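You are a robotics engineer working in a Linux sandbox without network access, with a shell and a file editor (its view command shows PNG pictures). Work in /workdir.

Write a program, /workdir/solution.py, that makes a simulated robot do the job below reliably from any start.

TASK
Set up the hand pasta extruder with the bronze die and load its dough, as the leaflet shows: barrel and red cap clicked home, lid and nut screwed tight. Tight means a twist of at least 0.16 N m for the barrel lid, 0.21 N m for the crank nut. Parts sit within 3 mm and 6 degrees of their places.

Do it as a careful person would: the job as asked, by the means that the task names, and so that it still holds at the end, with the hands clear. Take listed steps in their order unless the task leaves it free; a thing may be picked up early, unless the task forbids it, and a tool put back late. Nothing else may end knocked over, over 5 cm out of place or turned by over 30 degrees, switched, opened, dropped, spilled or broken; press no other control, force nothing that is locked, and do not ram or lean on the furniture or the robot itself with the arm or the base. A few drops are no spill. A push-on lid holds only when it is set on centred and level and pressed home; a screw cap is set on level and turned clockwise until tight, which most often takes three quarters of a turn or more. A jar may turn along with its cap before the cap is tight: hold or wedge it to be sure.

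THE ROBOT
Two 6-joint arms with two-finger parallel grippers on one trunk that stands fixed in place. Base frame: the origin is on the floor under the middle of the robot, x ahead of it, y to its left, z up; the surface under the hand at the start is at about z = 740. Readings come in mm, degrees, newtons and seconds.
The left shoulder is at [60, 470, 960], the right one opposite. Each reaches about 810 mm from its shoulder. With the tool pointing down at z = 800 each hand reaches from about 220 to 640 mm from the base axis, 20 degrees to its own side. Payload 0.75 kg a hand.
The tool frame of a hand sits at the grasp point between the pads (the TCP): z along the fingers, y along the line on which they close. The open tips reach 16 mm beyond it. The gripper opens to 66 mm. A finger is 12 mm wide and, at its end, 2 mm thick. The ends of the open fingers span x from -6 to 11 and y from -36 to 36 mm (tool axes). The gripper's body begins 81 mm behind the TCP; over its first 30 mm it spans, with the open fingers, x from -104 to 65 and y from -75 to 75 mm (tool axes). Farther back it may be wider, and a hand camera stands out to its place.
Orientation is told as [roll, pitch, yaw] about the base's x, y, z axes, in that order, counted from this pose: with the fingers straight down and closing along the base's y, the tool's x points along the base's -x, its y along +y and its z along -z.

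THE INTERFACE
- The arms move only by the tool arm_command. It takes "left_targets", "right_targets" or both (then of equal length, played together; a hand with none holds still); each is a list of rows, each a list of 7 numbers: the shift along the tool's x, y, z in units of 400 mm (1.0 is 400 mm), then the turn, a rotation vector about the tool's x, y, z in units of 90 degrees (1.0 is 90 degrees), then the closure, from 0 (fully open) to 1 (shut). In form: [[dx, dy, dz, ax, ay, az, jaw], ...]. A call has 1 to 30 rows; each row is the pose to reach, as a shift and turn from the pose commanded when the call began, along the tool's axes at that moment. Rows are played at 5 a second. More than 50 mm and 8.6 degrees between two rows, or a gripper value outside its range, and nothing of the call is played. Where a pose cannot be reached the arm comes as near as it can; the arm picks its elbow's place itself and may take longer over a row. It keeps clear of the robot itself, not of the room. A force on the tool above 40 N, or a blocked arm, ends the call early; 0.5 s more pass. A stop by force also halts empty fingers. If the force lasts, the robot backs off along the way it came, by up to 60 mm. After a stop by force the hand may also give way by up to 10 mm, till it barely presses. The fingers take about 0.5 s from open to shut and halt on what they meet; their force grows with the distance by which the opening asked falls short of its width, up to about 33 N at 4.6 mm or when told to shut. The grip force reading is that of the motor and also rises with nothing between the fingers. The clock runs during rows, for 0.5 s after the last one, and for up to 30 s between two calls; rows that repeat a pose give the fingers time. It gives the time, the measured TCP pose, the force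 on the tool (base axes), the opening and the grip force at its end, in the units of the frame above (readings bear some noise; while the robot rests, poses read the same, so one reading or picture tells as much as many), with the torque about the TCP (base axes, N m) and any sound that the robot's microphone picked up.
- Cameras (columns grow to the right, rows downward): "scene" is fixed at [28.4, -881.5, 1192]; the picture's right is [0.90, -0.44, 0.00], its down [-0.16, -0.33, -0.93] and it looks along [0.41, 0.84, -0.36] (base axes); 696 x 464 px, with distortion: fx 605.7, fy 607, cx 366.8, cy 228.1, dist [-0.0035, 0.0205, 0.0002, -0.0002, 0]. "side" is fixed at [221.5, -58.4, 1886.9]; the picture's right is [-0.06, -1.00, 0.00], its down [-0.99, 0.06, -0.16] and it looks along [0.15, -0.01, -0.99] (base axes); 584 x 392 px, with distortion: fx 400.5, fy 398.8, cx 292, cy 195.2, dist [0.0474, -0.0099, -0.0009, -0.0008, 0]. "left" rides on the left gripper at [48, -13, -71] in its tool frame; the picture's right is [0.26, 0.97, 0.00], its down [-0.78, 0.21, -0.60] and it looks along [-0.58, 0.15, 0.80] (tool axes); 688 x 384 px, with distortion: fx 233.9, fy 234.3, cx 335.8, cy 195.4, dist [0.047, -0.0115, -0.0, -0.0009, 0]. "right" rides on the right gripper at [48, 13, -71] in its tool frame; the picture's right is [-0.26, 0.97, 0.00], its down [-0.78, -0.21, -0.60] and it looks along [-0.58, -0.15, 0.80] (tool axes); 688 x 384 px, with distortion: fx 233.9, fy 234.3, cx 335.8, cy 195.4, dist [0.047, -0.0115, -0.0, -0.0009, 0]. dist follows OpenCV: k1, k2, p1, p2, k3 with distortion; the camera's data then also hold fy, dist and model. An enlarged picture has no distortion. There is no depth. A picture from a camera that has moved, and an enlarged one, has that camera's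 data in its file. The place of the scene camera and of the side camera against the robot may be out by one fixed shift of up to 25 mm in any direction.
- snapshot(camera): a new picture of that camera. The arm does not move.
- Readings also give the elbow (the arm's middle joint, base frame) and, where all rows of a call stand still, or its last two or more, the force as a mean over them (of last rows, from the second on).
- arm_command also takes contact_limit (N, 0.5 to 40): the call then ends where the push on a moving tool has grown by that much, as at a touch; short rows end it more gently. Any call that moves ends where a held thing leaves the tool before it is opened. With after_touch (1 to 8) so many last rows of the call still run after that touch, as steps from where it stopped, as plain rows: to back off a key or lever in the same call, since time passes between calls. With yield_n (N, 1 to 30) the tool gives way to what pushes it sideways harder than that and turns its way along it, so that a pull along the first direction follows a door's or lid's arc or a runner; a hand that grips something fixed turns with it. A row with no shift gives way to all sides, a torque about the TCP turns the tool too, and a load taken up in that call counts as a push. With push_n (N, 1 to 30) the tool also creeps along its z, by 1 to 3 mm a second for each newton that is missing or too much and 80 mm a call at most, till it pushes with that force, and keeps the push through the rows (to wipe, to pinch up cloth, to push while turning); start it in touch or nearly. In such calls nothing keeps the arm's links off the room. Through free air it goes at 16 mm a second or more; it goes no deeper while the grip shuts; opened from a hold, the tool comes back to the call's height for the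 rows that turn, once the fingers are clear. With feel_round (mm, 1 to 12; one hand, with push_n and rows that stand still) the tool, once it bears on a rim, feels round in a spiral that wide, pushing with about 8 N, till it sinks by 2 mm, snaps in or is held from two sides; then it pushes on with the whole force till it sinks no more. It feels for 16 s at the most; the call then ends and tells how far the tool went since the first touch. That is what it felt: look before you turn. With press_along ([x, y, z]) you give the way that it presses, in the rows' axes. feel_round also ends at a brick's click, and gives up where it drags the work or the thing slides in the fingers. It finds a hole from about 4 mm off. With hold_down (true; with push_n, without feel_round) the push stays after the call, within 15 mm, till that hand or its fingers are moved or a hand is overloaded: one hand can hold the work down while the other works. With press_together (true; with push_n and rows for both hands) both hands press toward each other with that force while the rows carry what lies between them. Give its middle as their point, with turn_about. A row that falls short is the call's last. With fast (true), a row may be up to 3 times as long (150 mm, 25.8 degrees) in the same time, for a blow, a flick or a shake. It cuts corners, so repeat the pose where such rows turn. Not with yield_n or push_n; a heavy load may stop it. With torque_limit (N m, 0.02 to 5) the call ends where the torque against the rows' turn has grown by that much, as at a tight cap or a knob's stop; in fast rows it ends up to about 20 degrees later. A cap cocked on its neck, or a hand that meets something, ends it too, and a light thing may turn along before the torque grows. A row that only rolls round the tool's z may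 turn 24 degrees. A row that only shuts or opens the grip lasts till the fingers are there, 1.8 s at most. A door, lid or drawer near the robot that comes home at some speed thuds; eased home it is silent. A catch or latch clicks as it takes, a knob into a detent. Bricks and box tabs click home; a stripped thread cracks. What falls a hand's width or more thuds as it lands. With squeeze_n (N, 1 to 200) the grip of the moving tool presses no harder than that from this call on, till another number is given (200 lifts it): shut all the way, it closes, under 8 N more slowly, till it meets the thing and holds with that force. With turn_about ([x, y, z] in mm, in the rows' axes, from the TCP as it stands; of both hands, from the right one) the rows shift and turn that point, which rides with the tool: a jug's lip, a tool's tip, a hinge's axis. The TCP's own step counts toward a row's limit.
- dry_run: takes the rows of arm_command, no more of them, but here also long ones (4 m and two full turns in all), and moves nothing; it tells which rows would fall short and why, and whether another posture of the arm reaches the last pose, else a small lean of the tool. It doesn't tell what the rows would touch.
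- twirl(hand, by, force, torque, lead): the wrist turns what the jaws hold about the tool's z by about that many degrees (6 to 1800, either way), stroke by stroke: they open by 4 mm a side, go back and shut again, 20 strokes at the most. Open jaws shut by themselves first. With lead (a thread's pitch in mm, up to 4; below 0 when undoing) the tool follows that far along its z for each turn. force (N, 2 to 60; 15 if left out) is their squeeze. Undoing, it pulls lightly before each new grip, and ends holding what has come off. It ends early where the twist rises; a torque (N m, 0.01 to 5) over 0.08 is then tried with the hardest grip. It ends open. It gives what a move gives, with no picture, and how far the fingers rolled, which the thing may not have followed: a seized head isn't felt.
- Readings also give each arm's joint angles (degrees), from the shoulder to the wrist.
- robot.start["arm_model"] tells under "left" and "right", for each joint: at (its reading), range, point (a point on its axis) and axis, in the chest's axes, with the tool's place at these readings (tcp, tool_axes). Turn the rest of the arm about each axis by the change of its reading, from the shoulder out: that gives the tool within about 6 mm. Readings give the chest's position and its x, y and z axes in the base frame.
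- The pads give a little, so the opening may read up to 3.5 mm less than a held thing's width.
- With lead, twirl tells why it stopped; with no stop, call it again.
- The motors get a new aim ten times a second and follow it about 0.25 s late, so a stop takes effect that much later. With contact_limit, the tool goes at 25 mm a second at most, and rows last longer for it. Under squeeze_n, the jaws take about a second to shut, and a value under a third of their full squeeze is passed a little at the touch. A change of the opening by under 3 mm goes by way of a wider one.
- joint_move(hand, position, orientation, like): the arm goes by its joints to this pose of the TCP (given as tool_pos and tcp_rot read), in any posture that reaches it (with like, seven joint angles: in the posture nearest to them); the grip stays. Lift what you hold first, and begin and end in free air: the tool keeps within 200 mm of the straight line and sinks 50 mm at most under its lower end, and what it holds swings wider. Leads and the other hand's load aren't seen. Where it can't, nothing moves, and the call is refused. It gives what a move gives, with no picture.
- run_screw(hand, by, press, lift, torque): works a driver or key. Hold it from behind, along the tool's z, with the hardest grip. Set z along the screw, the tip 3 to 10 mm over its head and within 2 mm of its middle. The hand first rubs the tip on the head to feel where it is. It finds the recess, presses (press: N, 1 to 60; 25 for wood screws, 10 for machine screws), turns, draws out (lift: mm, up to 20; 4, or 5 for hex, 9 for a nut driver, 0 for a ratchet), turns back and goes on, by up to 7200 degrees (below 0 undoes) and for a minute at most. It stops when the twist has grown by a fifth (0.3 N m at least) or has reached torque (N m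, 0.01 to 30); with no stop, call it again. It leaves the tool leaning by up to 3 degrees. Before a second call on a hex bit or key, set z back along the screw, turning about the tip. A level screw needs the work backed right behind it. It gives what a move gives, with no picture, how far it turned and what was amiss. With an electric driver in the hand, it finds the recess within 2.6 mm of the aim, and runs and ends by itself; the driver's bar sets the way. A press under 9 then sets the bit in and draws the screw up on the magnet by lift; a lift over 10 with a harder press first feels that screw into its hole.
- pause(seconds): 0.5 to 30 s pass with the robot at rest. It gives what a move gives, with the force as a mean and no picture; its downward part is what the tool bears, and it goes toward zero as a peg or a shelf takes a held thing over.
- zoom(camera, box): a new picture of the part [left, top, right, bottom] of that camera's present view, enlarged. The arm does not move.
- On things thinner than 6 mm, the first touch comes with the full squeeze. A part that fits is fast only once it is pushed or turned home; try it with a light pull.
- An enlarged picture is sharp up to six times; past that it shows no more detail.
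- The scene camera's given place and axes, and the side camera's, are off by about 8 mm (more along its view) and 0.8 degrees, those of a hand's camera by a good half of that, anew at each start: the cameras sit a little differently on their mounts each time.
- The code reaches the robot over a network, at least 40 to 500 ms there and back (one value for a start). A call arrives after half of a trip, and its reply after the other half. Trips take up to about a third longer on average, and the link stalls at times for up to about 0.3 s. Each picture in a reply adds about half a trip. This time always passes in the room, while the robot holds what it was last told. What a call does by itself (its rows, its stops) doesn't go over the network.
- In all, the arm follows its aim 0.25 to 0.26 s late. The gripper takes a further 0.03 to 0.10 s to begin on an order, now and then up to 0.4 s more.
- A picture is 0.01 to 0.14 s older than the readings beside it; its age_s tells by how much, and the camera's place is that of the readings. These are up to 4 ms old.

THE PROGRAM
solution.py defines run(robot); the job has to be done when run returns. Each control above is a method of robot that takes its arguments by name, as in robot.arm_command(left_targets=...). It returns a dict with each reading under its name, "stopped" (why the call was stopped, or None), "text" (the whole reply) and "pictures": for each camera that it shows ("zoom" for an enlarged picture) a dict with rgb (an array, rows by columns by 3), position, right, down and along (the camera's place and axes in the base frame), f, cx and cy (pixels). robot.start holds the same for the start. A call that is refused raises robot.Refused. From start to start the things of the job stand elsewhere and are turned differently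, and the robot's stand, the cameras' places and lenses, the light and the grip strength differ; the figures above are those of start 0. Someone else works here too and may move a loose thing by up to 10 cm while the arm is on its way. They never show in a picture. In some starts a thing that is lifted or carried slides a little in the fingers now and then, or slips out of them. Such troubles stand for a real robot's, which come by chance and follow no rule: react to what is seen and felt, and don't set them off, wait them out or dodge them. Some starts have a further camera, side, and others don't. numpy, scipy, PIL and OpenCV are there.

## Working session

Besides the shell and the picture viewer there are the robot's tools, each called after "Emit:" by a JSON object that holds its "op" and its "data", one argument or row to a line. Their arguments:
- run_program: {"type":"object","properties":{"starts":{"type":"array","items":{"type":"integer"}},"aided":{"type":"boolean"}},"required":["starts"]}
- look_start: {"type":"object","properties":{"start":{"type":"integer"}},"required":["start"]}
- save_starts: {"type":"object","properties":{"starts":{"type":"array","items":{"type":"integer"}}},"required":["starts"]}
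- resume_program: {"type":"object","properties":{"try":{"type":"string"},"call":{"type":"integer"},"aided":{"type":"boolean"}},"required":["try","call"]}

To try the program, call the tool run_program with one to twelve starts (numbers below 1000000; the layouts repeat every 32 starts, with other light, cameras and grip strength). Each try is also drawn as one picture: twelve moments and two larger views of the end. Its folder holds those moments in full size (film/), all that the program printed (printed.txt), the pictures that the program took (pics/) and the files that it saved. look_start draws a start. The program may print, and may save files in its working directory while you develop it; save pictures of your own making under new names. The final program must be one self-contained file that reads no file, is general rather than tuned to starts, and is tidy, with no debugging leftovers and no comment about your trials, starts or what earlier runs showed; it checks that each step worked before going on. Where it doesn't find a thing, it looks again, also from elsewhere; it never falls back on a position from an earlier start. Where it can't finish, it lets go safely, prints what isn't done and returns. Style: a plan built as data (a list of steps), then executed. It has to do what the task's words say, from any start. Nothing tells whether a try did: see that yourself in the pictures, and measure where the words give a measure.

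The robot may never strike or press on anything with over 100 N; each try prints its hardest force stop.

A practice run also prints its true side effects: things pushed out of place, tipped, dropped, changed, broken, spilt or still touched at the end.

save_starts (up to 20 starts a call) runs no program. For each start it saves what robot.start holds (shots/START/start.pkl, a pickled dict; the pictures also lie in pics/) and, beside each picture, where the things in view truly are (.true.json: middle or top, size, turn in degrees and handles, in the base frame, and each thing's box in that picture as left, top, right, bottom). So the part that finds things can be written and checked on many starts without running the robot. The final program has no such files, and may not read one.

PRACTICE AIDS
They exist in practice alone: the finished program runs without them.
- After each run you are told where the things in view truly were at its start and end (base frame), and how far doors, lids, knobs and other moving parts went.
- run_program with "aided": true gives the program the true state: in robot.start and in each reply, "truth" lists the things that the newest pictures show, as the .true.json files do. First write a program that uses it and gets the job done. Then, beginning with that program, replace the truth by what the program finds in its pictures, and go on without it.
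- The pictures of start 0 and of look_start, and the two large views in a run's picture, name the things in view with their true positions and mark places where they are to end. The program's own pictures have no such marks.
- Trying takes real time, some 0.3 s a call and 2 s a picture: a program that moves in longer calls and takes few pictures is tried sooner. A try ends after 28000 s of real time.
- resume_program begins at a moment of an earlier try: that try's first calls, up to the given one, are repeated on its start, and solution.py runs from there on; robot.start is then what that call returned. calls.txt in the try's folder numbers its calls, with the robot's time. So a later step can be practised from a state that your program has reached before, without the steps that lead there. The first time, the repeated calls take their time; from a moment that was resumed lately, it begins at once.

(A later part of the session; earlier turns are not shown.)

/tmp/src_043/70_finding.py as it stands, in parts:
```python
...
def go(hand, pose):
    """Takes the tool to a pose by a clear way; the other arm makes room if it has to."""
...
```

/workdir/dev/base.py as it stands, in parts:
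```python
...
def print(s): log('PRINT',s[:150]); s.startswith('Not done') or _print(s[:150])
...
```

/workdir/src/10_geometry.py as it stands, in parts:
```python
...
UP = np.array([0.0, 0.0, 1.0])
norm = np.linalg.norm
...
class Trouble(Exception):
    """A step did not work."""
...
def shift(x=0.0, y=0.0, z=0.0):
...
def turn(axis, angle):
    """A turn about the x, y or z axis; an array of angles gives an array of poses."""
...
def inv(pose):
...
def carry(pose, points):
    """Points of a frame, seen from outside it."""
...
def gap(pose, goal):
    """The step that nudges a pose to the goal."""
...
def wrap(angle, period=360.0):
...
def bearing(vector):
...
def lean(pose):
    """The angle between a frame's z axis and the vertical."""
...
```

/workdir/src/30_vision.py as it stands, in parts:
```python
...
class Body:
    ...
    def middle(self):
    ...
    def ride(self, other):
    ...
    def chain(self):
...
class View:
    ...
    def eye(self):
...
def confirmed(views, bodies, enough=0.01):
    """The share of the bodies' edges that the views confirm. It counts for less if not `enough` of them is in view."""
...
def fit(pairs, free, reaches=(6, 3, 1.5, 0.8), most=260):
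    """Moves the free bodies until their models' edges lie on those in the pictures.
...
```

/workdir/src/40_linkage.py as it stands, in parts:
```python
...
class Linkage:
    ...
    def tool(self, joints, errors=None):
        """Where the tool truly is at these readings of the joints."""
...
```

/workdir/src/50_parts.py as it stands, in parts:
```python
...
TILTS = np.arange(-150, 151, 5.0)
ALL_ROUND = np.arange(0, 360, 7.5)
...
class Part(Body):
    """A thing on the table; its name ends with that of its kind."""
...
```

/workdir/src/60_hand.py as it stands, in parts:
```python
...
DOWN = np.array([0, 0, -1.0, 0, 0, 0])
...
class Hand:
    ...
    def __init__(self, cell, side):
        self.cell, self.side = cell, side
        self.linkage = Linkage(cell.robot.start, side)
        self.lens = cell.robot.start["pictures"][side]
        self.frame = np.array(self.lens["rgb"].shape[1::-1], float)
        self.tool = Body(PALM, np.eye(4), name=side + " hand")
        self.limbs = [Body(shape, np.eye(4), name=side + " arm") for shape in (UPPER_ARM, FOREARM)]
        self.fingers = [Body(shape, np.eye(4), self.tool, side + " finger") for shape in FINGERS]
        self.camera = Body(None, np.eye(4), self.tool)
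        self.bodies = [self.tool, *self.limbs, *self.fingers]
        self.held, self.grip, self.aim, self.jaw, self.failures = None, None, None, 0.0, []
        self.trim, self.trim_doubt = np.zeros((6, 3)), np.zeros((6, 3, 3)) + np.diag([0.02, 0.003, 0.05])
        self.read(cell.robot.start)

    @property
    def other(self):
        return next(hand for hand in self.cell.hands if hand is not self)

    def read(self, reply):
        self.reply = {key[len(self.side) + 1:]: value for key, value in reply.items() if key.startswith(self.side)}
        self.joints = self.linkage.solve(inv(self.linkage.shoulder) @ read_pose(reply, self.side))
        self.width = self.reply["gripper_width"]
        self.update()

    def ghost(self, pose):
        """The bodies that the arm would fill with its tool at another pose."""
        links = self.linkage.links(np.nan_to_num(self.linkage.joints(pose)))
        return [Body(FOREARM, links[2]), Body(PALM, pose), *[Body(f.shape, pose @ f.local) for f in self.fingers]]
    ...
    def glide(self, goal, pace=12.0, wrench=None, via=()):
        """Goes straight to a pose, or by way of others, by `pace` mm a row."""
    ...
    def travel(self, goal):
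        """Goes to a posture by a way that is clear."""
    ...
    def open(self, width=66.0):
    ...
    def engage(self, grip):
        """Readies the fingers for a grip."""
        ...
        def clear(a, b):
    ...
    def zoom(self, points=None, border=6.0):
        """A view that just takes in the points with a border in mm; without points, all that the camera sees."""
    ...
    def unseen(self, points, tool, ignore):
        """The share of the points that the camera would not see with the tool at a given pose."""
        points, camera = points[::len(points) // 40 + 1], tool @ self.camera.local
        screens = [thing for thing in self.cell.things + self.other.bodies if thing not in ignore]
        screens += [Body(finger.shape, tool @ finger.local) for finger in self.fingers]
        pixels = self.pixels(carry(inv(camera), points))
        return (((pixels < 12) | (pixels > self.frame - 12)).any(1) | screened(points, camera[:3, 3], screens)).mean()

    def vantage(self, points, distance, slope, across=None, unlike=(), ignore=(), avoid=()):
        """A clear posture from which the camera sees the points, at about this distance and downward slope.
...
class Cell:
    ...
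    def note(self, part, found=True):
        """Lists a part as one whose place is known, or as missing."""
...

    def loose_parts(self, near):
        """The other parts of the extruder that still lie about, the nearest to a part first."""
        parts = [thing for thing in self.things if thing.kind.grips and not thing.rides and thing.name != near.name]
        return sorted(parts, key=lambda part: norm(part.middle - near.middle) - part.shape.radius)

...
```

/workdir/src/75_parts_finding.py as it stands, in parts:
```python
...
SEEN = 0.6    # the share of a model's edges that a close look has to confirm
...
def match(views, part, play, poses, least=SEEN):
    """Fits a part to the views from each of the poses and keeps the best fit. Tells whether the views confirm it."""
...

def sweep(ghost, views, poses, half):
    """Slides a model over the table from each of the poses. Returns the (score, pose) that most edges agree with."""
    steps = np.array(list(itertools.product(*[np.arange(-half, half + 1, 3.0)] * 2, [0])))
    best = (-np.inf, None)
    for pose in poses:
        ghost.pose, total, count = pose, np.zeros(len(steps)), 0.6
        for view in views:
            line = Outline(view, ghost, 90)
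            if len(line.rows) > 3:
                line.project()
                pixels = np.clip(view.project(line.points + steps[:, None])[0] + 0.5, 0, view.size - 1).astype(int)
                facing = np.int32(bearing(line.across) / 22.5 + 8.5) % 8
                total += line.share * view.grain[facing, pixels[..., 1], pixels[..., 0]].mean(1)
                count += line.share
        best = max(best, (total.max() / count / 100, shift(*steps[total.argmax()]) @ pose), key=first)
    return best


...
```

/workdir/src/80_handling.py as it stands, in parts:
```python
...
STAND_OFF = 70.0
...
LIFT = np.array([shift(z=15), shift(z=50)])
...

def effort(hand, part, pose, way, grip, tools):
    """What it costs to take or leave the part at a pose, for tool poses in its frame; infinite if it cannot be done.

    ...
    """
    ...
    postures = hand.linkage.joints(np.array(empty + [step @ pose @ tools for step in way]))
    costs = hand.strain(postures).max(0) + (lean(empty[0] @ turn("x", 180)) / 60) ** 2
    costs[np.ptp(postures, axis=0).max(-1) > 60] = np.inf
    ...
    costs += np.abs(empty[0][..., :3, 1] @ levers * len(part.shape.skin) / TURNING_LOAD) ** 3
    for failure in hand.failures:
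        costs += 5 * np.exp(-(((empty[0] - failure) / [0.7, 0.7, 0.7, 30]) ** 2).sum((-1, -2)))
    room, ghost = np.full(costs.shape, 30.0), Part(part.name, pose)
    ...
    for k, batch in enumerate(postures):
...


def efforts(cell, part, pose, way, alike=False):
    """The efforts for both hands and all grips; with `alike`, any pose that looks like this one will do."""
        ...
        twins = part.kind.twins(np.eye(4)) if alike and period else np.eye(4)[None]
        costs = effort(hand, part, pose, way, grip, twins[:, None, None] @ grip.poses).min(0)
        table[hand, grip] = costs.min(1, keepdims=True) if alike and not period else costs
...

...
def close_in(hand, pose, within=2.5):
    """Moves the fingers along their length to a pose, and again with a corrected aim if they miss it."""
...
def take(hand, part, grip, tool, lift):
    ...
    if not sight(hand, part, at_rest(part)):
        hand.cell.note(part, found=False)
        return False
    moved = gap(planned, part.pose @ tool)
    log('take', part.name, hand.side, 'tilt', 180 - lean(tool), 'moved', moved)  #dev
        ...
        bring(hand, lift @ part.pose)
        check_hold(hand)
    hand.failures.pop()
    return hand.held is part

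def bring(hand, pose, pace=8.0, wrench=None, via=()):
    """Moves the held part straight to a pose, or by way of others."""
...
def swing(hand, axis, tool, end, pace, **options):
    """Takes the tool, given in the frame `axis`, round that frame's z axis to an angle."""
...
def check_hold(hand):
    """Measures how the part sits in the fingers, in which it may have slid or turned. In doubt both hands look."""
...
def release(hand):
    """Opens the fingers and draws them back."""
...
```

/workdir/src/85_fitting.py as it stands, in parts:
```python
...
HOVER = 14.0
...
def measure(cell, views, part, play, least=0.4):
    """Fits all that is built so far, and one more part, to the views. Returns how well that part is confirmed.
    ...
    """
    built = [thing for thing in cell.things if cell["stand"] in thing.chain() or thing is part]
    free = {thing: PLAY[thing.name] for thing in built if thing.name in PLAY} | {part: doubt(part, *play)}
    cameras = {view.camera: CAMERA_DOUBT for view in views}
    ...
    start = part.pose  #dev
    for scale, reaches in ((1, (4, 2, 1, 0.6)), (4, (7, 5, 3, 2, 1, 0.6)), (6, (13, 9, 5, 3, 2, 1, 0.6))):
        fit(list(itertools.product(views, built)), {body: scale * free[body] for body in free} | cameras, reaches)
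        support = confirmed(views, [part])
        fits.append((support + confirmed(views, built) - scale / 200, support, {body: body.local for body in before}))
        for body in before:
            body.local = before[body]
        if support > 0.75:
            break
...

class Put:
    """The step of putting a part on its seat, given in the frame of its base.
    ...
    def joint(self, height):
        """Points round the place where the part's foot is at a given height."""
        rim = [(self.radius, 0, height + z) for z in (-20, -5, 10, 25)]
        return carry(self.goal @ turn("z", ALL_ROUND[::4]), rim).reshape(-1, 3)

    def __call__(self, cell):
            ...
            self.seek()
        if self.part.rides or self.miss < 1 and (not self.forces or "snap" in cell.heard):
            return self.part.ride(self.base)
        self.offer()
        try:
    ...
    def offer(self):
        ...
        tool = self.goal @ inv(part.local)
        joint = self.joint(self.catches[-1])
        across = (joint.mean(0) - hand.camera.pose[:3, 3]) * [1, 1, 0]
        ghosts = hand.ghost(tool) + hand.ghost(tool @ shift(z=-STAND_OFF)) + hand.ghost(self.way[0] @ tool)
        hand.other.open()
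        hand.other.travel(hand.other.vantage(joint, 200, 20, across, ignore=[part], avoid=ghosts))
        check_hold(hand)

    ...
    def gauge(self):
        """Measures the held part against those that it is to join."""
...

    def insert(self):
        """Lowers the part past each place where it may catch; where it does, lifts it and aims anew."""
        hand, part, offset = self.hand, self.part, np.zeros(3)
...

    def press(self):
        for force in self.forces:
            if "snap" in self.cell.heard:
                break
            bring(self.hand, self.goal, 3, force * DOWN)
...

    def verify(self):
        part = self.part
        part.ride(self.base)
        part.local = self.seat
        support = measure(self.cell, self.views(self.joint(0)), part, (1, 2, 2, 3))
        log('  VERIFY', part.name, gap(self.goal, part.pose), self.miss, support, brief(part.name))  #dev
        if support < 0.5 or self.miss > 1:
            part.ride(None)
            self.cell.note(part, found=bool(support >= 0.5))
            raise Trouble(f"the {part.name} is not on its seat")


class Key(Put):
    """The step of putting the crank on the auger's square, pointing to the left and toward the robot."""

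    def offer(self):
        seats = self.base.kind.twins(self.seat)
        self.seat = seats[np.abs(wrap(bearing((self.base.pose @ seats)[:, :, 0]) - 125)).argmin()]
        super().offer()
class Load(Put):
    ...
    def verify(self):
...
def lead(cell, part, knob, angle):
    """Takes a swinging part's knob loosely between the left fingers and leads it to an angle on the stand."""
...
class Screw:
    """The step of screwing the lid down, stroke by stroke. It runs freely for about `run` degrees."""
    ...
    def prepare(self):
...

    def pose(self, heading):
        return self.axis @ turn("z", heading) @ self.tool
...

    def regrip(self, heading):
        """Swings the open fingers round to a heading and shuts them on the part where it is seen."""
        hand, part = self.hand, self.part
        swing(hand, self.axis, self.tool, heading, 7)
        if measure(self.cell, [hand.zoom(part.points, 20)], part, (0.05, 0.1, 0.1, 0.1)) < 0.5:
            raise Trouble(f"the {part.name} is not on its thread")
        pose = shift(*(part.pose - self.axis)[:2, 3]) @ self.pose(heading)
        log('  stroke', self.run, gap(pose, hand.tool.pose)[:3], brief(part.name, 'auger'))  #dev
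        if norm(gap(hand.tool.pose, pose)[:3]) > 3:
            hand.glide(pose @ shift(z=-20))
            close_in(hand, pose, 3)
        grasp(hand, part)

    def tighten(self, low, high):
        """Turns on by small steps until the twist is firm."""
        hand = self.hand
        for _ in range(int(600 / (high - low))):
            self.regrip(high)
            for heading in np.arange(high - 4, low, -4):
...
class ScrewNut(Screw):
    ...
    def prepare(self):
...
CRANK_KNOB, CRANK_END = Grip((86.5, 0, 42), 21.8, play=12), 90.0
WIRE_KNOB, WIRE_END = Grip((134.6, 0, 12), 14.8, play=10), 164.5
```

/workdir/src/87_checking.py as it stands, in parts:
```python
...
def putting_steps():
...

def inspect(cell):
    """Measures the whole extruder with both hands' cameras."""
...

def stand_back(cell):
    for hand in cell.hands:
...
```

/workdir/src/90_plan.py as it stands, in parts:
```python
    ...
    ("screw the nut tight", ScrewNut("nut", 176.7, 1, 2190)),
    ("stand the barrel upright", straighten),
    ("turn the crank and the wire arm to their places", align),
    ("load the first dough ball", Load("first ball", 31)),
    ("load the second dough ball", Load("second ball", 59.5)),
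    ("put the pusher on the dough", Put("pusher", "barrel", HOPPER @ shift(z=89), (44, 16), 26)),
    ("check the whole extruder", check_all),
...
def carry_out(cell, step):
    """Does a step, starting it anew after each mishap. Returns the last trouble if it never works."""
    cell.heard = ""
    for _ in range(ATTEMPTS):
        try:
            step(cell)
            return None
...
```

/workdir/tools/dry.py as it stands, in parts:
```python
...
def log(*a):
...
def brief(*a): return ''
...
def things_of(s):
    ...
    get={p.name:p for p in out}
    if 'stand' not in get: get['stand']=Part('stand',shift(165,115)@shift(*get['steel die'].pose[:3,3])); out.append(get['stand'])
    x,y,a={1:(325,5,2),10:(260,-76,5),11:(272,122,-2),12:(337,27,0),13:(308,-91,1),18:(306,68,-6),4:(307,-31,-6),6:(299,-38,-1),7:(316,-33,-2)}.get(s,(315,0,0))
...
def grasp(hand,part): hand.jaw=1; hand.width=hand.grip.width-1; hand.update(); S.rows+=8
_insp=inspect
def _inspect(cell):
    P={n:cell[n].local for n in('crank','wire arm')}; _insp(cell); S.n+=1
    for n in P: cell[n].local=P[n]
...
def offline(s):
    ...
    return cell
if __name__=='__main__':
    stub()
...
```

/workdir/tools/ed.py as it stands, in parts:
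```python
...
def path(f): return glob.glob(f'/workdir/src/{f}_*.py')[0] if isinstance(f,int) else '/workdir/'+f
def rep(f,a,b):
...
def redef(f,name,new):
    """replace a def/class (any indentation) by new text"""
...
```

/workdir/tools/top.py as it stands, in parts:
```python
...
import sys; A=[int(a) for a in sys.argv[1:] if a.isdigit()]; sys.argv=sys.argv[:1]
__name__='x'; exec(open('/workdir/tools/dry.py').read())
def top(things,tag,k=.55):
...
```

View /workdir/view/a.png

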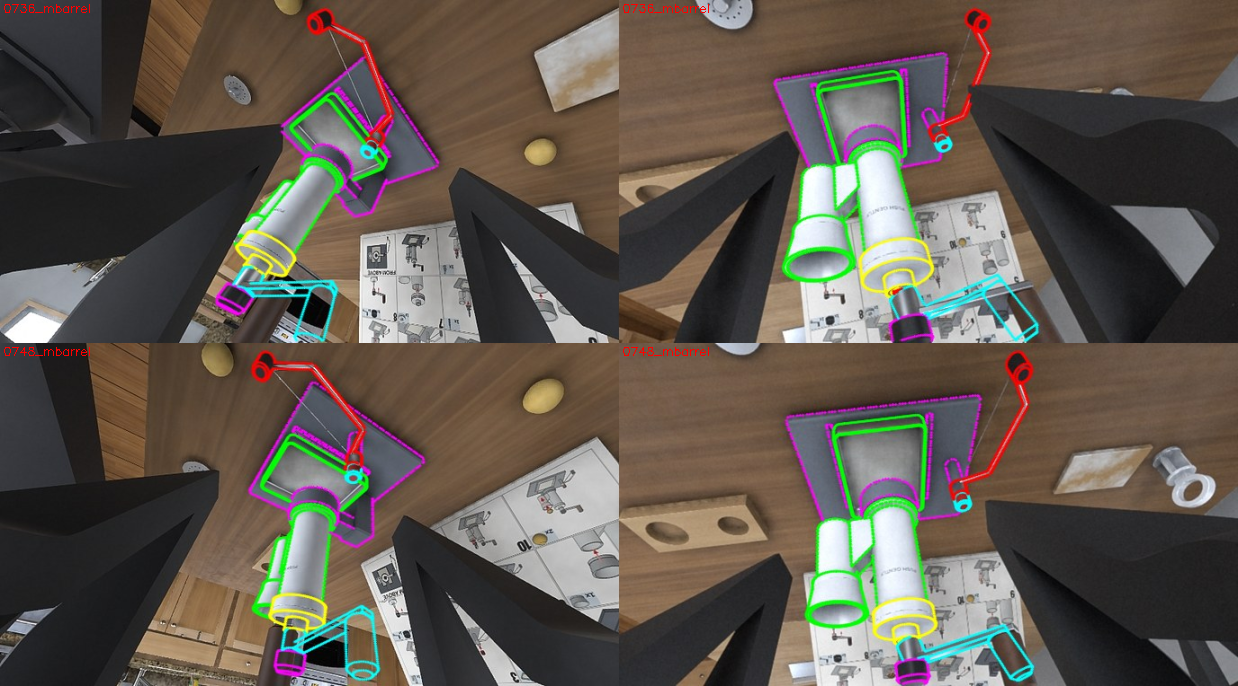

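```bash
cd /workdir && rm -f view/a.png; ls runs/048_start4/o | grep cap | tr '\n' ' '; tools/st 048_6 'put the crank' | grep -v 'close in\|guess\|check' | head -50 | cut -c1-200;  python3 tools/ov.py 048_4 2 0.9 0208_ 
```

```text
0084_sightcap.jpg 0188_sightcap.jpg 0193_sightcap.jpg 0197_sightcap.jpg 0200_mcap.jpg 0208_mcap.jpg 0213_sightcap.jpg 0218_sightcap.jpg 0220_sightcap.jpg 0223_mcap.jpg 0227_sightcap.jpg 0234_sightcap.jpg 0239_sightcap.jpg 0242_sightcap.jpg 0245_mcap.jpg 0251_mcap.jpg  383 956.7 88.1 STEP put the crank on the auger
fetch crank 6.07 
sight crank [1.7 -0.7 -3.6 -0.8 1.6 -0.6] 0.82 1 1
take crank right tilt 95.00 moved [1.1 -0.4 -1.8 -0.8 1.6 -0.6]
sight crank [-1.7 0.4 -0.6 -0.5 0.5 1 ] 0.83 1 1
sight crank [6 -0.5 -0.1 -0.1 -0.6 3.6] 0.82 1 1
 396 994.8 89.5 TROUBLE the right arm does not reach @ __call__>bring>glide>trace right w20.9 [478, 44, 1067] yaw 83 tilt 2 z [1033, 1101]
sight crank [0.5 0 -3.8 -0.7 5.9 -0.5] 0.79 1 1
set down [-0.5 -1.9 0.1 -0.4 0.2 -0.1]
fetch crank 6.07 
sight crank [2 -1.7 0 -0.1 0 -1.7] 0.88 1 1
take crank right tilt 95.00 moved [-0.7 -1.1 0.2 -0.1 0 -1.7]
sight crank [-0.6 0 -5.9 -4 -0.4 0.6] 0.82 1 1
 414 1043.2 91.1 TROUBLE the right arm does not reach @ __call__>offer>offer>go>travel>way_to right w20.9 [315, -289, 801] yaw -78 tilt 90 z [790, 813]
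sight crank [0.3 -0.2 -2.1 -1.2 -0.1 -0.1] 0.87 1 1
set down [1.5 0.8 0.4 0.2 -0.2 0 ]
fetch crank 6.01 
sight crank [2.1 1.5 0.5 0.3 0.1 -0.4] 0.86 1 1
take crank right tilt 95.00 moved [1.4 1.6 0 0.3 0.1 -0.4]
sight crank [-1.2 0.1 -6.7 -4.4 -0.2 0.8] 0.80 1 1
 430 1075.8 92.4 TROUBLE the right arm does not reach @ __call__>offer>offer>go>travel>way_to right w20.9 [315, -289, 801] yaw -79 tilt 90 z [789, 812]
sight crank [0.3 -0.2 -2.6 -1.5 -0.1 -0.2] 0.88 1 1
set down [0.1 -0.8 -0.5 -0.2 0.1 -0.2]
fetch crank 6.18 
sight crank [2.6 -0.4 -2.2 -1.2 -0.3 -1.7] 0.85 1 1
take crank right tilt 95.00 moved [-0.2 0.6 -0.4 -1.2 -0.3 -1.7]
sight crank [-1.2 0.1 -4.3 -3 0.2 0.8] 0.83 1 1
 446 1110.3 93.6 TROUBLE the right arm does not reach @ __call__>offer>offer>go>travel>way_to right w20.9 [316, -286, 800] yaw -80 tilt 90 z [788, 811]
sight crank [0.2 -0.2 -2.8 -1.8 -0.4 -0.1] 0.88 1 1
set down [0.5 -1 -0.4 -0.3 0.3 -0.3]
fetch crank 4.67 
sight crank [0.7 0.2 4.3 2.5 0.7 -0.3] 0.89 1 1
take crank right tilt 90.00 moved [0.4 -0.1 0.8 2.5 0.7 -0.3]
sight crank [0.1 -0.1 -1.3 -0.6 0.3 0 ] 0.92 1 1
sight crank [0.7 0.2 -0.4 0.1 -0.5 0.1] 0.92 1 1
measure crank [-2.4 -0.2 0.3 -0.2 0.5 -0.8] sup 0.92 lean 0.2
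peck 33.70 22.62 [0 -0.3 0 -0.1 0.1 -0.1] offset [0 0 0.]
measure crank [-1.3 -0.3 -0.1 -0.1 0.4 -0.3] sup 0.95 lean 0.2
peck 20.50 17.61 [0.6 0.8 0 -0.5 -0.9 0.3] offset [0 0.2 0 ]
down [-0.1 2.8 11.7 -0.5 -1.7 0.5]
 477 1181.8 96.5 TEXT arm_command right joints allow a turn about the tool's z of: [240, -100] | heard: pop, thud
measure crank [-6.8 -1.9 -1.9 -0.4 1.3 -1 ] sup 0.42 0.46 0.51 lean 0.3
VERIFY crank [-5.7 -2.2 -1.9 -0.1 1.5 7.7] 1.59 0.51 crank[417, 132, 783] y-171 t176
 481 1181.8 99.5 TROUBLE the crank is not on its seat @ __call__>verify
fetch crank 1.37 [0 0 3.]
sight crank [-0.6 -2.2 -2.5 1.7 -2.4 -2.3] 0.30 1 1
sight crank [1 3.7 -1.9 -0.1 0 -3.2] 0.36 1 1
sight crank [3.9 4.5 -3.3 -0.3 0.1 -6.2] 0.32 1 1
sight crank [-0.8 -2.9 -0.4 3.8 -1.3 3.4] 0.24 1 1
sight crank [-0.6 -1.6 3.2 2.9 4.4 0 ] 0.43 1 1
```

View /workdir/view/a.png

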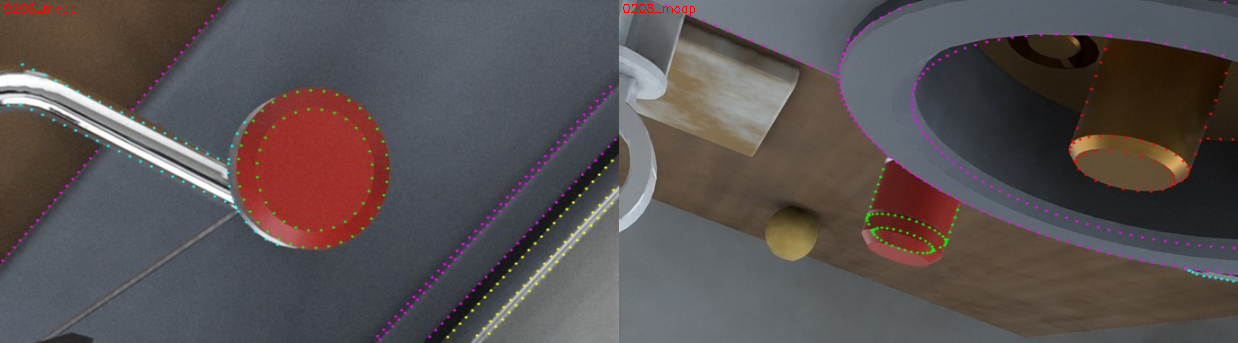

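```bash
cd /workdir && tools/st 048_2 'screw the nut' | grep -v 'measure' | grep -B4 -A3 TROUBLE | cut -c1-170 | head -48; echo; tools/st 048_8 'screw the nut' | grep -v measure | grep -B5 -A2 TROUBLE | cut -c1-150;  tools/st 048_2 'stand the barrel' | grep -v 'measure' | cut -c1-120;  tools/st 048_1 'stand the barrel' | grep -v 'measure' | cut -c1-120
```

```text
close in [0.5 -0.7 1.6]
screw right 60.00 17.50 92.50
close in [0.4 -0.2 0 ]
stroke 2190 [-1.9 -6 -2.1] nut[471, 106, 1023] y-110 t2 auger[471, 102, 926] y-88 t2
 476 1039.4 112.2 TROUBLE the right arm does not reach @ __call__>__call__>regrip>close_in>glide>trace left w24 right w39.7 
lead 91.87 75.00 180.00
close in [1 -0.5 0.6]
screw right 60.00 17.50 92.50
--
stroke 2190 [-1.2 -5.1 -2.9] nut[471, 106, 1023] y-110 t2 auger[471, 102, 926] y-88 t2
close in [0.1 -0.2 -4.6]
close in [1.3 0 -4.3]
close in [-0.3 0.2 6.1]
 496 1084.1 112.9 TROUBLE the right hand does not get there @ __call__>__call__>regrip>close_in left w24 right w39.7 
lead 91.92 75.00 180.00
close in [0.6 -0.2 1.2]
screw right 60.00 17.50 92.50
close in [2.1 -0.2 1.7]
close in [-0.4 0.8 -0.2]
stroke 2190 [-2.6 -6.2 1.7] nut[471, 106, 1023] y-110 t2 auger[471, 102, 926] y-88 t2
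 513 1121.3 113.6 TROUBLE the right arm does not reach @ __call__>__call__>regrip>close_in>glide>trace left w24 right w39.7 
lead 91.96 75.00 180.00
close in [-0.5 -0.3 0.9]
screw right 60.00 17.50 92.50
close in [0.1 -0.1 0 ]
stroke 2190 [-1.3 -5.7 -0.9] nut[471, 106, 1023] y-110 t2 auger[471, 102, 926] y-88 t2
 528 1153.8 114.4 TROUBLE the right arm does not reach @ __call__>__call__>regrip>close_in>glide>trace left w24 right w39.7 
lead 91.61 75.00 180.00
close in [0.3 0 0.7]
screw right 60.00 17.50 92.50

stroke 1690.00 [1.2 -2.3 0.4] nut[569, -49, 1021] y118 t1 auger[570, -50, 925] y0 t1
stroke 1590.00 [-1.7 -2.4 1.6] nut[571, -49, 1021] y19 t1 auger[571, -50, 925] y2 t1
close in [-1.7 -1.6 -3.8]
close in [-0.4 1.8 5.8]
close in [1.8 0.6 -7.4]
 548 1301.7 111.4 TROUBLE the right hand does not get there @ __call__>__call__>regrip>close_in left w23.9 right w39.9 
lead 91.68 75.00 180.00
close in [0.2 -0.6 0.6]
 826 1826.3 126.9 STEP stand the barrel upright
straighten 2.30 nut[463, 96, 1017] y86 t2 stand[481, 106, 785] y-90 t0
close in [-0.1 0.4 -0.5]
straighten 1.28 nut[467, 99, 1017] y86 t1 stand[481, 106, 785] y-90 t0
close in [0.1 0.7 0 ]
straighten 0.73 nut[469, 100, 1017] y86 t1 stand[481, 106, 785] y-90 t0
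close in [1.2 1.1 1.5]
straighten 0.75 nut[470, 102, 1017] y87 t1 stand[481, 106, 785] y-90 t0
close in [2.8 -0.3 0.1]
close in [-0.5 1.2 1.1]
straighten 1.61 nut[465, 95, 1017] y87 t2 stand[481, 106, 785] y-90 t0
close in [-0.2 1 -0.2]
 886 1984.5 146.7 TROUBLE the barrel stays tilted @ straighten
straighten 0.78 nut[470, 101, 1017] y88 t1 stand[481, 106, 785] y-90 t0
close in [0.8 1 -0.5]
straighten 0.70 nut[470, 103, 1017] y88 t1 stand[481, 106, 785] y-90 t0
close in [0 0.4 0.6]
straighten 1.83 nut[467, 97, 1017] y88 t1 stand[481, 106, 785] y-90 t0
close in [1.2 0.6 1 ]
straighten 0.35 nut[471, 102, 1017] y87 t1 stand[481, 106, 785] y-90 t0
 648 1487 102.4 STEP stand the barrel upright
straighten 1.52 nut[468, 3, 1017] y-127 t2 stand[481, 6, 785] y-90 t0
close in [0.5 -0.4 2 ]
straighten 1.63 nut[467, -3, 1017] y-127 t1 stand[481, 6, 785] y-90 t0
close in [-1 0.4 3.1]
close in [1.7 1 1.5]
straighten 0.68 nut[472, 3, 1017] y-127 t1 stand[481, 6, 785] y-90 t0
close in [0.3 0.2 1.1]
straighten 0.93 nut[469, 0, 1017] y-127 t1 stand[481, 6, 785] y-90 t0
close in [-0.9 0.4 2.2]
straighten 0.73 nut[473, 3, 1017] y-126 t1 stand[481, 6, 785] y-90 t0
```

```bash
cd /workdir && export OMP_NUM_THREADS=1 OPENBLAS_NUM_THREADS=1 && cp -r src /tmp/src_048 && python3 - <<'E'
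exec(open('tools/ed.py').read())
# 1 measure
rep(85,"    for scale, reaches in ((1, (4, 2, 1, 0.6)), (4, (7, 5, 3, 2, 1, 0.6)), (6, (13, 9, 5, 3, 2, 1, 0.6))):\n        fit(list(itertools.product(views, built)), {body: scale * free[body] for body in free} | cameras, reaches)",
"    for scale, reaches, enough in ((0.5, (1.8,), 0.93), (1, (4, 2), 0.75), (4, (7, 5, 3, 2), 0.7), (6, (13, 9, 5, 3, 2), 0)):\n        fit(list(itertools.product(views, built)), {body: scale * free[body] for body in free} | cameras,\n            (*reaches, 1, 0.6))")
rep(85,"if support > 0.75:","if support > enough:")
rep(85,"fits.append((support + confirmed(views, built) - scale / 200, support, {body: body.local for body in before}))",
"worth = np.mean([confirmed([view], [part], 0.15) for view in views]) + confirmed(views, built) - scale / 200\n        fits.append((worth, support, {body: body.local for body in before}))")
# 2
rep(60,"points[::len(points) // 40 + 1]","points[::len(points) // 60 + 1]")
rep(85,"for z in (-20, -5, 10, 25)]\n        return carry(self.goal @ turn(\"z\", ALL_ROUND[::4]), rim)","for z in (-20, -10, -3, 5, 14, 25)]\n        return carry(self.goal @ turn(\"z\", ALL_ROUND[::6]), rim)")
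# 7 margin
redef(60,'strain','''
    def strain(self, path, margin=12):
        """How awkward postures are, counted from a margin of slack on; infinite where out of reach."""
        slack = self.linkage.slack(path)
        cost = (np.maximum(margin - slack, 0) / 8) ** 2 + (path[..., 3] / 130) ** 2 + (path[..., 5] / 200) ** 2
        return np.where(slack > 0, cost, np.inf)
''')
rep(80,"def effort(hand, part, pose, way, grip, tools):","def effort(hand, part, pose, way, grip, tools, margin=20):")
rep(80,"hand.strain(postures).max(0)","hand.strain(postures, margin).max(0)")
rep(80,"twins[:, None, None] @ grip.poses).min(0)","twins[:, None, None] @ grip.poses, 20 if alike else 12).min(0)")
# both-hand look
rep(75,'''def sweep(ghost''','''def look_with_both(cell, points, distance, slope, ignore):
    """Views of the points from both hands, at about right angles to each other."""
    across = None
    for hand in cell.hands:
        hand.open()
        hand.travel(hand.vantage(points, distance, slope, across, [hand.joints], ignore))
        across = (points.mean(0) - hand.camera.pose[:3, 3]) * [1, 1, 0]
    return [hand.zoom(points, 10) for hand in cell.hands]


def sweep(ghost''')
# 3 Put
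rep(85,'''        if self.part.rides or self.miss < 1 and (not self.forces or "snap" in cell.heard):
            return self.part.ride(self.base)
''','''        if self.part.rides or self.miss < 1 and (not self.forces or self.clicked):
            return self.part.ride(self.base)
''')
rep(85,'''    @property
    def astray(self):''','''    @property
    def clicked(self):
        return self.cell.heard.rfind("snap") > self.cell.heard.rfind("pop")

    @property
    def astray(self):''')
rep(85,'''        for force in self.forces:
            if "snap" in self.cell.heard:
''','''        for force in self.forces:
            if self.clicked:
''')
s=open(path(85)).read(); a=s.index('    def insert(self):\n        """Lowers'); b=s.index('    def press(self):')
s=s[:a]+'''    def get_past(self, catch):
        """Lowers the part past a place where it may catch; if it does, lifts it and aims anew."""
        hand, part, offset = self.hand, self.part, np.zeros(2)
        for attempt in range(9):
            if self.height < max(catch - 5, catch / 2):
                return
            if attempt:
                bring(hand, shift(*offset) @ self.goal @ shift(z=catch + HOVER), 6, via=[shift(z=6) @ part.pose])
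                self.gauge()
            edge = shift(*offset) @ self.goal @ shift(z=catch)
            bring(hand, edge @ shift(z=-9), 3, via=[edge @ shift(z=0.6 * (self.height - catch))])
            miss = gap(self.goal @ shift(z=self.height), part.pose)
            log('  peck', catch, self.height, miss, 'offset', offset)  #dev
            offset = np.clip(offset - 0.5 * miss[:2], -3, 3)
            self.gauge()
        raise Trouble(f"the {part.name} does not go on")

    def insert(self):
        """Lowers the part to its seat, or to where it has to be pressed."""
        for catches in [self.catches] + [self.catches[-1:]] * 2:
            bring(self.hand, self.goal @ shift(z=catches[0] + HOVER), 6)
            self.gauge()
            for catch in catches:
                self.get_past(catch)
            if self.height > 1:
                bring(self.hand, self.goal @ shift(z=-1), 4)
                self.gauge()
            log('  down', gap(self.goal, self.part.pose))  #dev
            if self.height < (7.5 if self.forces else 4.5):
                return
        raise Trouble(f"the {self.part.name} jams")

'''+s[b:]
a=s.index('    def verify(self):\n        part = self.part\n        part.ride(self.base)'); b=s.index('class Key(')
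s=s[:a]+'''    def verify(self):
        """Measures the part that has been let go. If it seems amiss, both hands have a second look."""
        part, cell = self.part, self.cell
        part.ride(self.base)
        for again in (False, True):
            part.local = self.seat
            points = np.r_[part.points, self.joint(0)]
            views = look_with_both(cell, points, 200, 30, [part]) if again else self.views(self.joint(0))
            support = measure(cell, views, part, (1, 2, 2, 3))
            log('  VERIFY', part.name, gap(self.goal, part.pose), self.miss, support, brief(part.name))  #dev
            if support >= 0.5 and self.miss < 1 and (not self.forces or self.clicked or self.height < 1):
                return
        part.ride(None)
        cell.note(part, found=bool(support >= SEEN))
        raise Trouble(f"the {part.name} is not on its seat")


'''+s[b:]
open(path(85),'w').write(s)
# failures are kept until the step has worked
rep(80,'''        check_hold(hand)
    hand.failures.pop()
    return hand.held is part''','''        check_hold(hand)
    return hand.held is part''')
rep(80,'''        hand.cell.note(part, found=False)
        return False
    moved''','''        hand.cell.note(part, found=False)
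        return False
    moved''')
for f in (60,80): 
    s=open(path(f)).read().replace('.failures','.tried').replace('for failure in','for tried in').replace('- failure)','- tried)'); open(path(f),'w').write(s)
rep(90,'''    cell.heard = ""
''','''    cell.heard = ""
    for hand in cell.hands:
        hand.tried.clear()
''')
# 4 regrip
redef(85,'regrip','''
    def regrip(self, heading):
        """Swings the open fingers round to a heading and shuts them on the part where it is seen."""
        hand, part, offset = self.hand, self.part, np.zeros(3)
        for attempt in range(5):
            axis = shift(*offset) @ shift(*self.off_plumb) @ self.axis
            if attempt:
                swing(hand, axis, self.tool, heading - 20, 7)
            swing(hand, axis, self.tool, heading - 2 * attempt, 7)
            if measure(self.cell, [hand.zoom(part.points, 20)], part, (0.05, 0.1, 0.1, 0.1)) < 0.5:
                raise Trouble(f"the {part.name} is not on its thread")
            miss = gap(hand.tool.pose, shift(*self.off_plumb) @ self.pose(heading))[:3]
            log('  stroke', self.run, miss, brief(part.name, 'auger'))  #dev
            if norm(miss) < 3 + 0.6 * attempt:
                return grasp(hand, part)
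            offset += np.clip(0.4 * miss, -2, 2)
        raise Trouble(f"the {hand.side} hand does not get there")
''')
rep(85,'''    def pose(self, heading):''','''    @property
    def off_plumb(self):
        return (self.part.pose - self.axis)[:2, 3]

    def pose(self, heading):''')
# 5
s=open(path(87)).read(); a=s.index('def inspect(cell)'); b=s.index('def stand_back')
s=s[:a]+'''def measure_plumb(cell, views):
    """How far the top of the extruder stands off the ring's axis."""
    if measure(cell, views, cell["barrel"], (0.15, 0.3, 2, 1)) < 0.5:
        raise Trouble("the extruder is not made out")
    offset = cell["nut"].middle[:2] - cell["stand"].pose[:2, 3]
    log('  plumb', offset, brief('nut'))  #dev
    return offset


def straighten(cell, within=1.6):
    """Sets the barrel upright by its lid, as the work on it may have tilted it in the ring."""
    step, points = Screw("lid", 0, 0, 0), np.concatenate([cell[name].points for name in ("barrel", "nut", "pan")])
    step.cell, step.part = cell, cell["lid"]
    for attempt in range(4):
        if norm(measure_plumb(cell, look_with_both(cell, points, 280, 35, cell.built))) < within + 0.2 * attempt:
            return
        hand, step.tool, low, high = step.prepare()
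        pose = step.pose((low + high) / 2)
        go(hand, shift(*step.off_plumb) @ pose @ shift(z=-STAND_OFF))
        look_on(hand, points, 280, [pose], cell.built)
        hand.engage(step.part.kind.grips[0])
        close_in(hand, shift(*step.off_plumb) @ pose)
        grasp(hand, step.part)
        for round_ in range(10):
            hand.glide(pose, 2, 14 * DOWN)
            offset = measure_plumb(cell, [looker.zoom(points, 10) for looker in cell.hands])
            if norm(offset) < 0.8 + 0.07 * round_:
                break
            pose = shift(*-0.5 * offset) @ pose
        release(hand)
    raise Trouble("the barrel stays tilted")


def sight_swing(cell, part, knob):
    """Finds the angle on the stand at which a swinging part stands."""
    for span in (30, 90, 180):
        poses = part.pose @ turn("z", np.arange(-span, span, 1.0))
        points = carry(poses[::span // 6], [knob.place + 24 * UP, knob.place * [1, 1, 0], (0, 0, 0)]).reshape(-1, 3)
        views = look_with_both(cell, points, 260, 55, [part])
        if match(views, part, (1, 1, 2, 3), [sweep(part, views, poses, 0)[1]], 0.65):
            return bearing((inv(cell["stand"].pose) @ part.pose)[:, 0])
    raise Trouble(f"the {part.name} is not made out")


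def align(cell, within=2.6):
    """Leads the crank and the wire arm to where the leaflet shows them."""
    for part, knob, end in ((cell["crank"], CRANK_KNOB, CRANK_END), (cell["wire arm"], WIRE_KNOB, WIRE_END)):
        for attempt in range(4):
            miss = wrap(sight_swing(cell, part, knob) - end)
            log('align', miss, brief(part.name))  #dev
            if abs(miss) < within + 0.3 * attempt:
                break
            lead(cell, part, knob, end - 0.6 * np.sign(miss))
            release(cell.hands[0])
        else:
            raise Trouble(f"the {part.name} stays askew")


def check_all(cell):
    """Looks the finished extruder over and puts right what has been disturbed since it was fitted."""
    steps = [step for step in putting_steps() if step.part.name in ("pan", "funnel", "pusher")]
    for step in steps:
        step(cell)
    align(cell, 4)
    straighten(cell, 2.2)
    for step in steps:
        measure(cell, [hand.zoom(step.part.points, 20) for hand in cell.hands], step.part, (2, 2, 3, 3), SEEN)
        log('  final', step.part.name, step.miss, brief(step.part.name))  #dev
        if step.miss > 1.2:
            step.part.ride(None)
            raise Trouble(f"the {step.part.name} has shifted")


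'''+s[b:]
open(path(87),'w').write(s)
rep(75,'''    best = (-np.inf, None)
    for pose in poses:
        ghost.pose, total''','''    best, before = (-np.inf, None), ghost.pose
    for pose in poses:
        ghost.pose, total''')
rep(75,'''shift(*steps[total.argmax()]) @ pose), key=first)
    return best''','''shift(*steps[total.argmax()]) @ pose), key=first)
    ghost.pose = before
    return best''')
rep(60,'''    def loose_parts(self, near):''','''    @property
    def built(self):
        """The stand and all that has been fitted to it."""
        return [thing for thing in self.things if self["stand"] in thing.chain()]

    def loose_parts(self, near):''')
rep(85,'''    built = [thing for thing in cell.things if cell["stand"] in thing.chain() or thing is part]
''','''    built = list(dict.fromkeys(cell.built + [part]))
''')
rep(85,'''        joint = self.joint(self.catches[-1])
        across = (joint.mean(0) - hand.camera.pose[:3, 3]) * [1, 1, 0]
        ghosts = hand.ghost(tool) + hand.ghost(tool @ shift(z=-STAND_OFF)) + hand.ghost(self.way[0] @ tool)
        hand.other.open()
        hand.other.travel(hand.other.vantage(joint, 200, 20, across, ignore=[part], avoid=ghosts))
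''','''        look_on(hand, self.joint(self.catches[-1]), 200, [tool, self.way[0] @ tool], [part])
''')
rep(85,'''class Put:''','''def look_on(hand, points, distance, tools, ignore):
    """Takes the other hand to where it sees the points from the side while this one works at the given poses."""
    other, across = hand.other, (points.mean(0) - hand.camera.pose[:3, 3]) * [1, 1, 0]
    ghosts = [body for tool in tools + [tools[0] @ shift(z=-STAND_OFF)] for body in hand.ghost(tool)]
    other.open()
    other.travel(other.vantage(points, distance, 20, across, ignore=ignore, avoid=ghosts))


class Put:''')
rep(90,'''    ("stand the barrel upright", straighten),
    ("turn the crank and the wire arm to their places", align),
''','''    ("turn the crank and the wire arm to their places", align),
    ("stand the barrel upright", straighten),
''')
rep(90,"HOPPER @ shift(z=89), (44, 16), 26)","HOPPER @ shift(z=87), (46, 18), 26, leeway=2.6)")
E
cat > /tmp/t3.py <<'E'
import sys; sys.argv=['x']
exec(open('/workdir/tools/dry.py').read().split("if __name")[0].replace('_insp=inspect',''))
cell=offline(0); keep=[t for t in cell.things if not t.kind.grips and t.name!='steel die']
for n in ('pan','wire arm','die','cap','barrel','funnel','auger','lid','crank','nut','pusher'):
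    p=Part(n,np.eye(4)); cell.things[:]=keep+[p]
    for r in p.kind.rests:
        lo=[[] for g in p.kind.grips]
        for yaw in range(0,360,90):
            T=efforts(cell,p,shift(400,-330,740)@turn('z',yaw)@r,LIFT)
            for (h,g),c in T.items(): lo[p.kind.grips.index(g)]+=list(np.abs(TILTS[c.min(1)<9]))
        print(n,'lean %.0f'%lean(r),'up',r[2,:3].round(1),[(int(min(l)),int(max(l))) if l else None for l in lo])
E
python3 /tmp/t3.py
```

```text
pan lean 0 up [0. 0. 1.] [(0, 50), (0, 50), (0, 45), (0, 45), (0, 45), (0, 45)]
pan lean 180 up [ 0. -0. -1.] [None, None, None, None, None, None]
wire arm lean 0 up [0. 0. 1.] [(0, 55)]
wire arm lean 144 up [ 0.   0.6 -0.8] [(90, 150)]
wire arm lean 90 up [-0. -1.  0.] [(60, 65)]
die lean 0 up [0. 0. 1.] [(0, 60)]
die lean 90 up [-1.  0. -0.] [(25, 75)]
die lean 180 up [ 0. -0. -1.] [None]
cap lean 0 up [0. 0. 1.] [(0, 55)]
cap lean 90 up [-1.   0.1  0. ] [(80, 100)]
cap lean 180 up [ 0. -0. -1.] [None]
barrel lean 0 up [0. 0. 1.] [(0, 105), (0, 95)]
barrel lean 93 up [-0.1  1.  -0. ] [None, (30, 145)]
barrel lean 93 up [-0.1 -1.  -0. ] [None, (30, 145)]
funnel lean 0 up [0. 0. 1.] [(0, 70)]
funnel lean 82 up [-1.  -0.1  0.1] [(15, 145)]
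funnel lean 180 up [ 0. -0. -1.] [None]
auger lean 0 up [0. 0. 1.] [(0, 110)]
auger lean 90 up [0. 1. 0.] [(30, 115)]
auger lean 90 up [-0.1 -1.  -0. ] [(30, 125)]
auger lean 90 up [1.  0.2 0. ] [(30, 115)]
auger lean 90 up [-1.   0.2  0. ] [(30, 115)]
lid lean 0 up [0. 0. 1.] [(0, 55)]
lid lean 90 up [-1.  0. -0.] [(25, 150)]
lid lean 180 up [ 0. -0. -1.] [(120, 150)]
crank lean 0 up [0. 0. 1.] [(0, 75)]
crank lean 90 up [0. 1. 0.] [(35, 115)]
crank lean 90 up [ 0. -1.  0.] [(40, 115)]
nut lean 0 up [0. 0. 1.] [(0, 55)]
nut lean 90 up [-1.   0.1  0. ] [(35, 145)]
nut lean 180 up [ 0. -0. -1.] [None]
pusher lean 0 up [0. 0. 1.] [(0, 95), (0, 90)]
pusher lean 86 up [0.  1.  0.1] [(25, 140), None]
pusher lean 86 up [ 0.  -1.   0.1] [(25, 140), None]
pusher lean 90 up [ 1. -0.  0.] [None, (30, 150)]
pusher lean 90 up [-1.  0. -0.] [None, (30, 150)]
```

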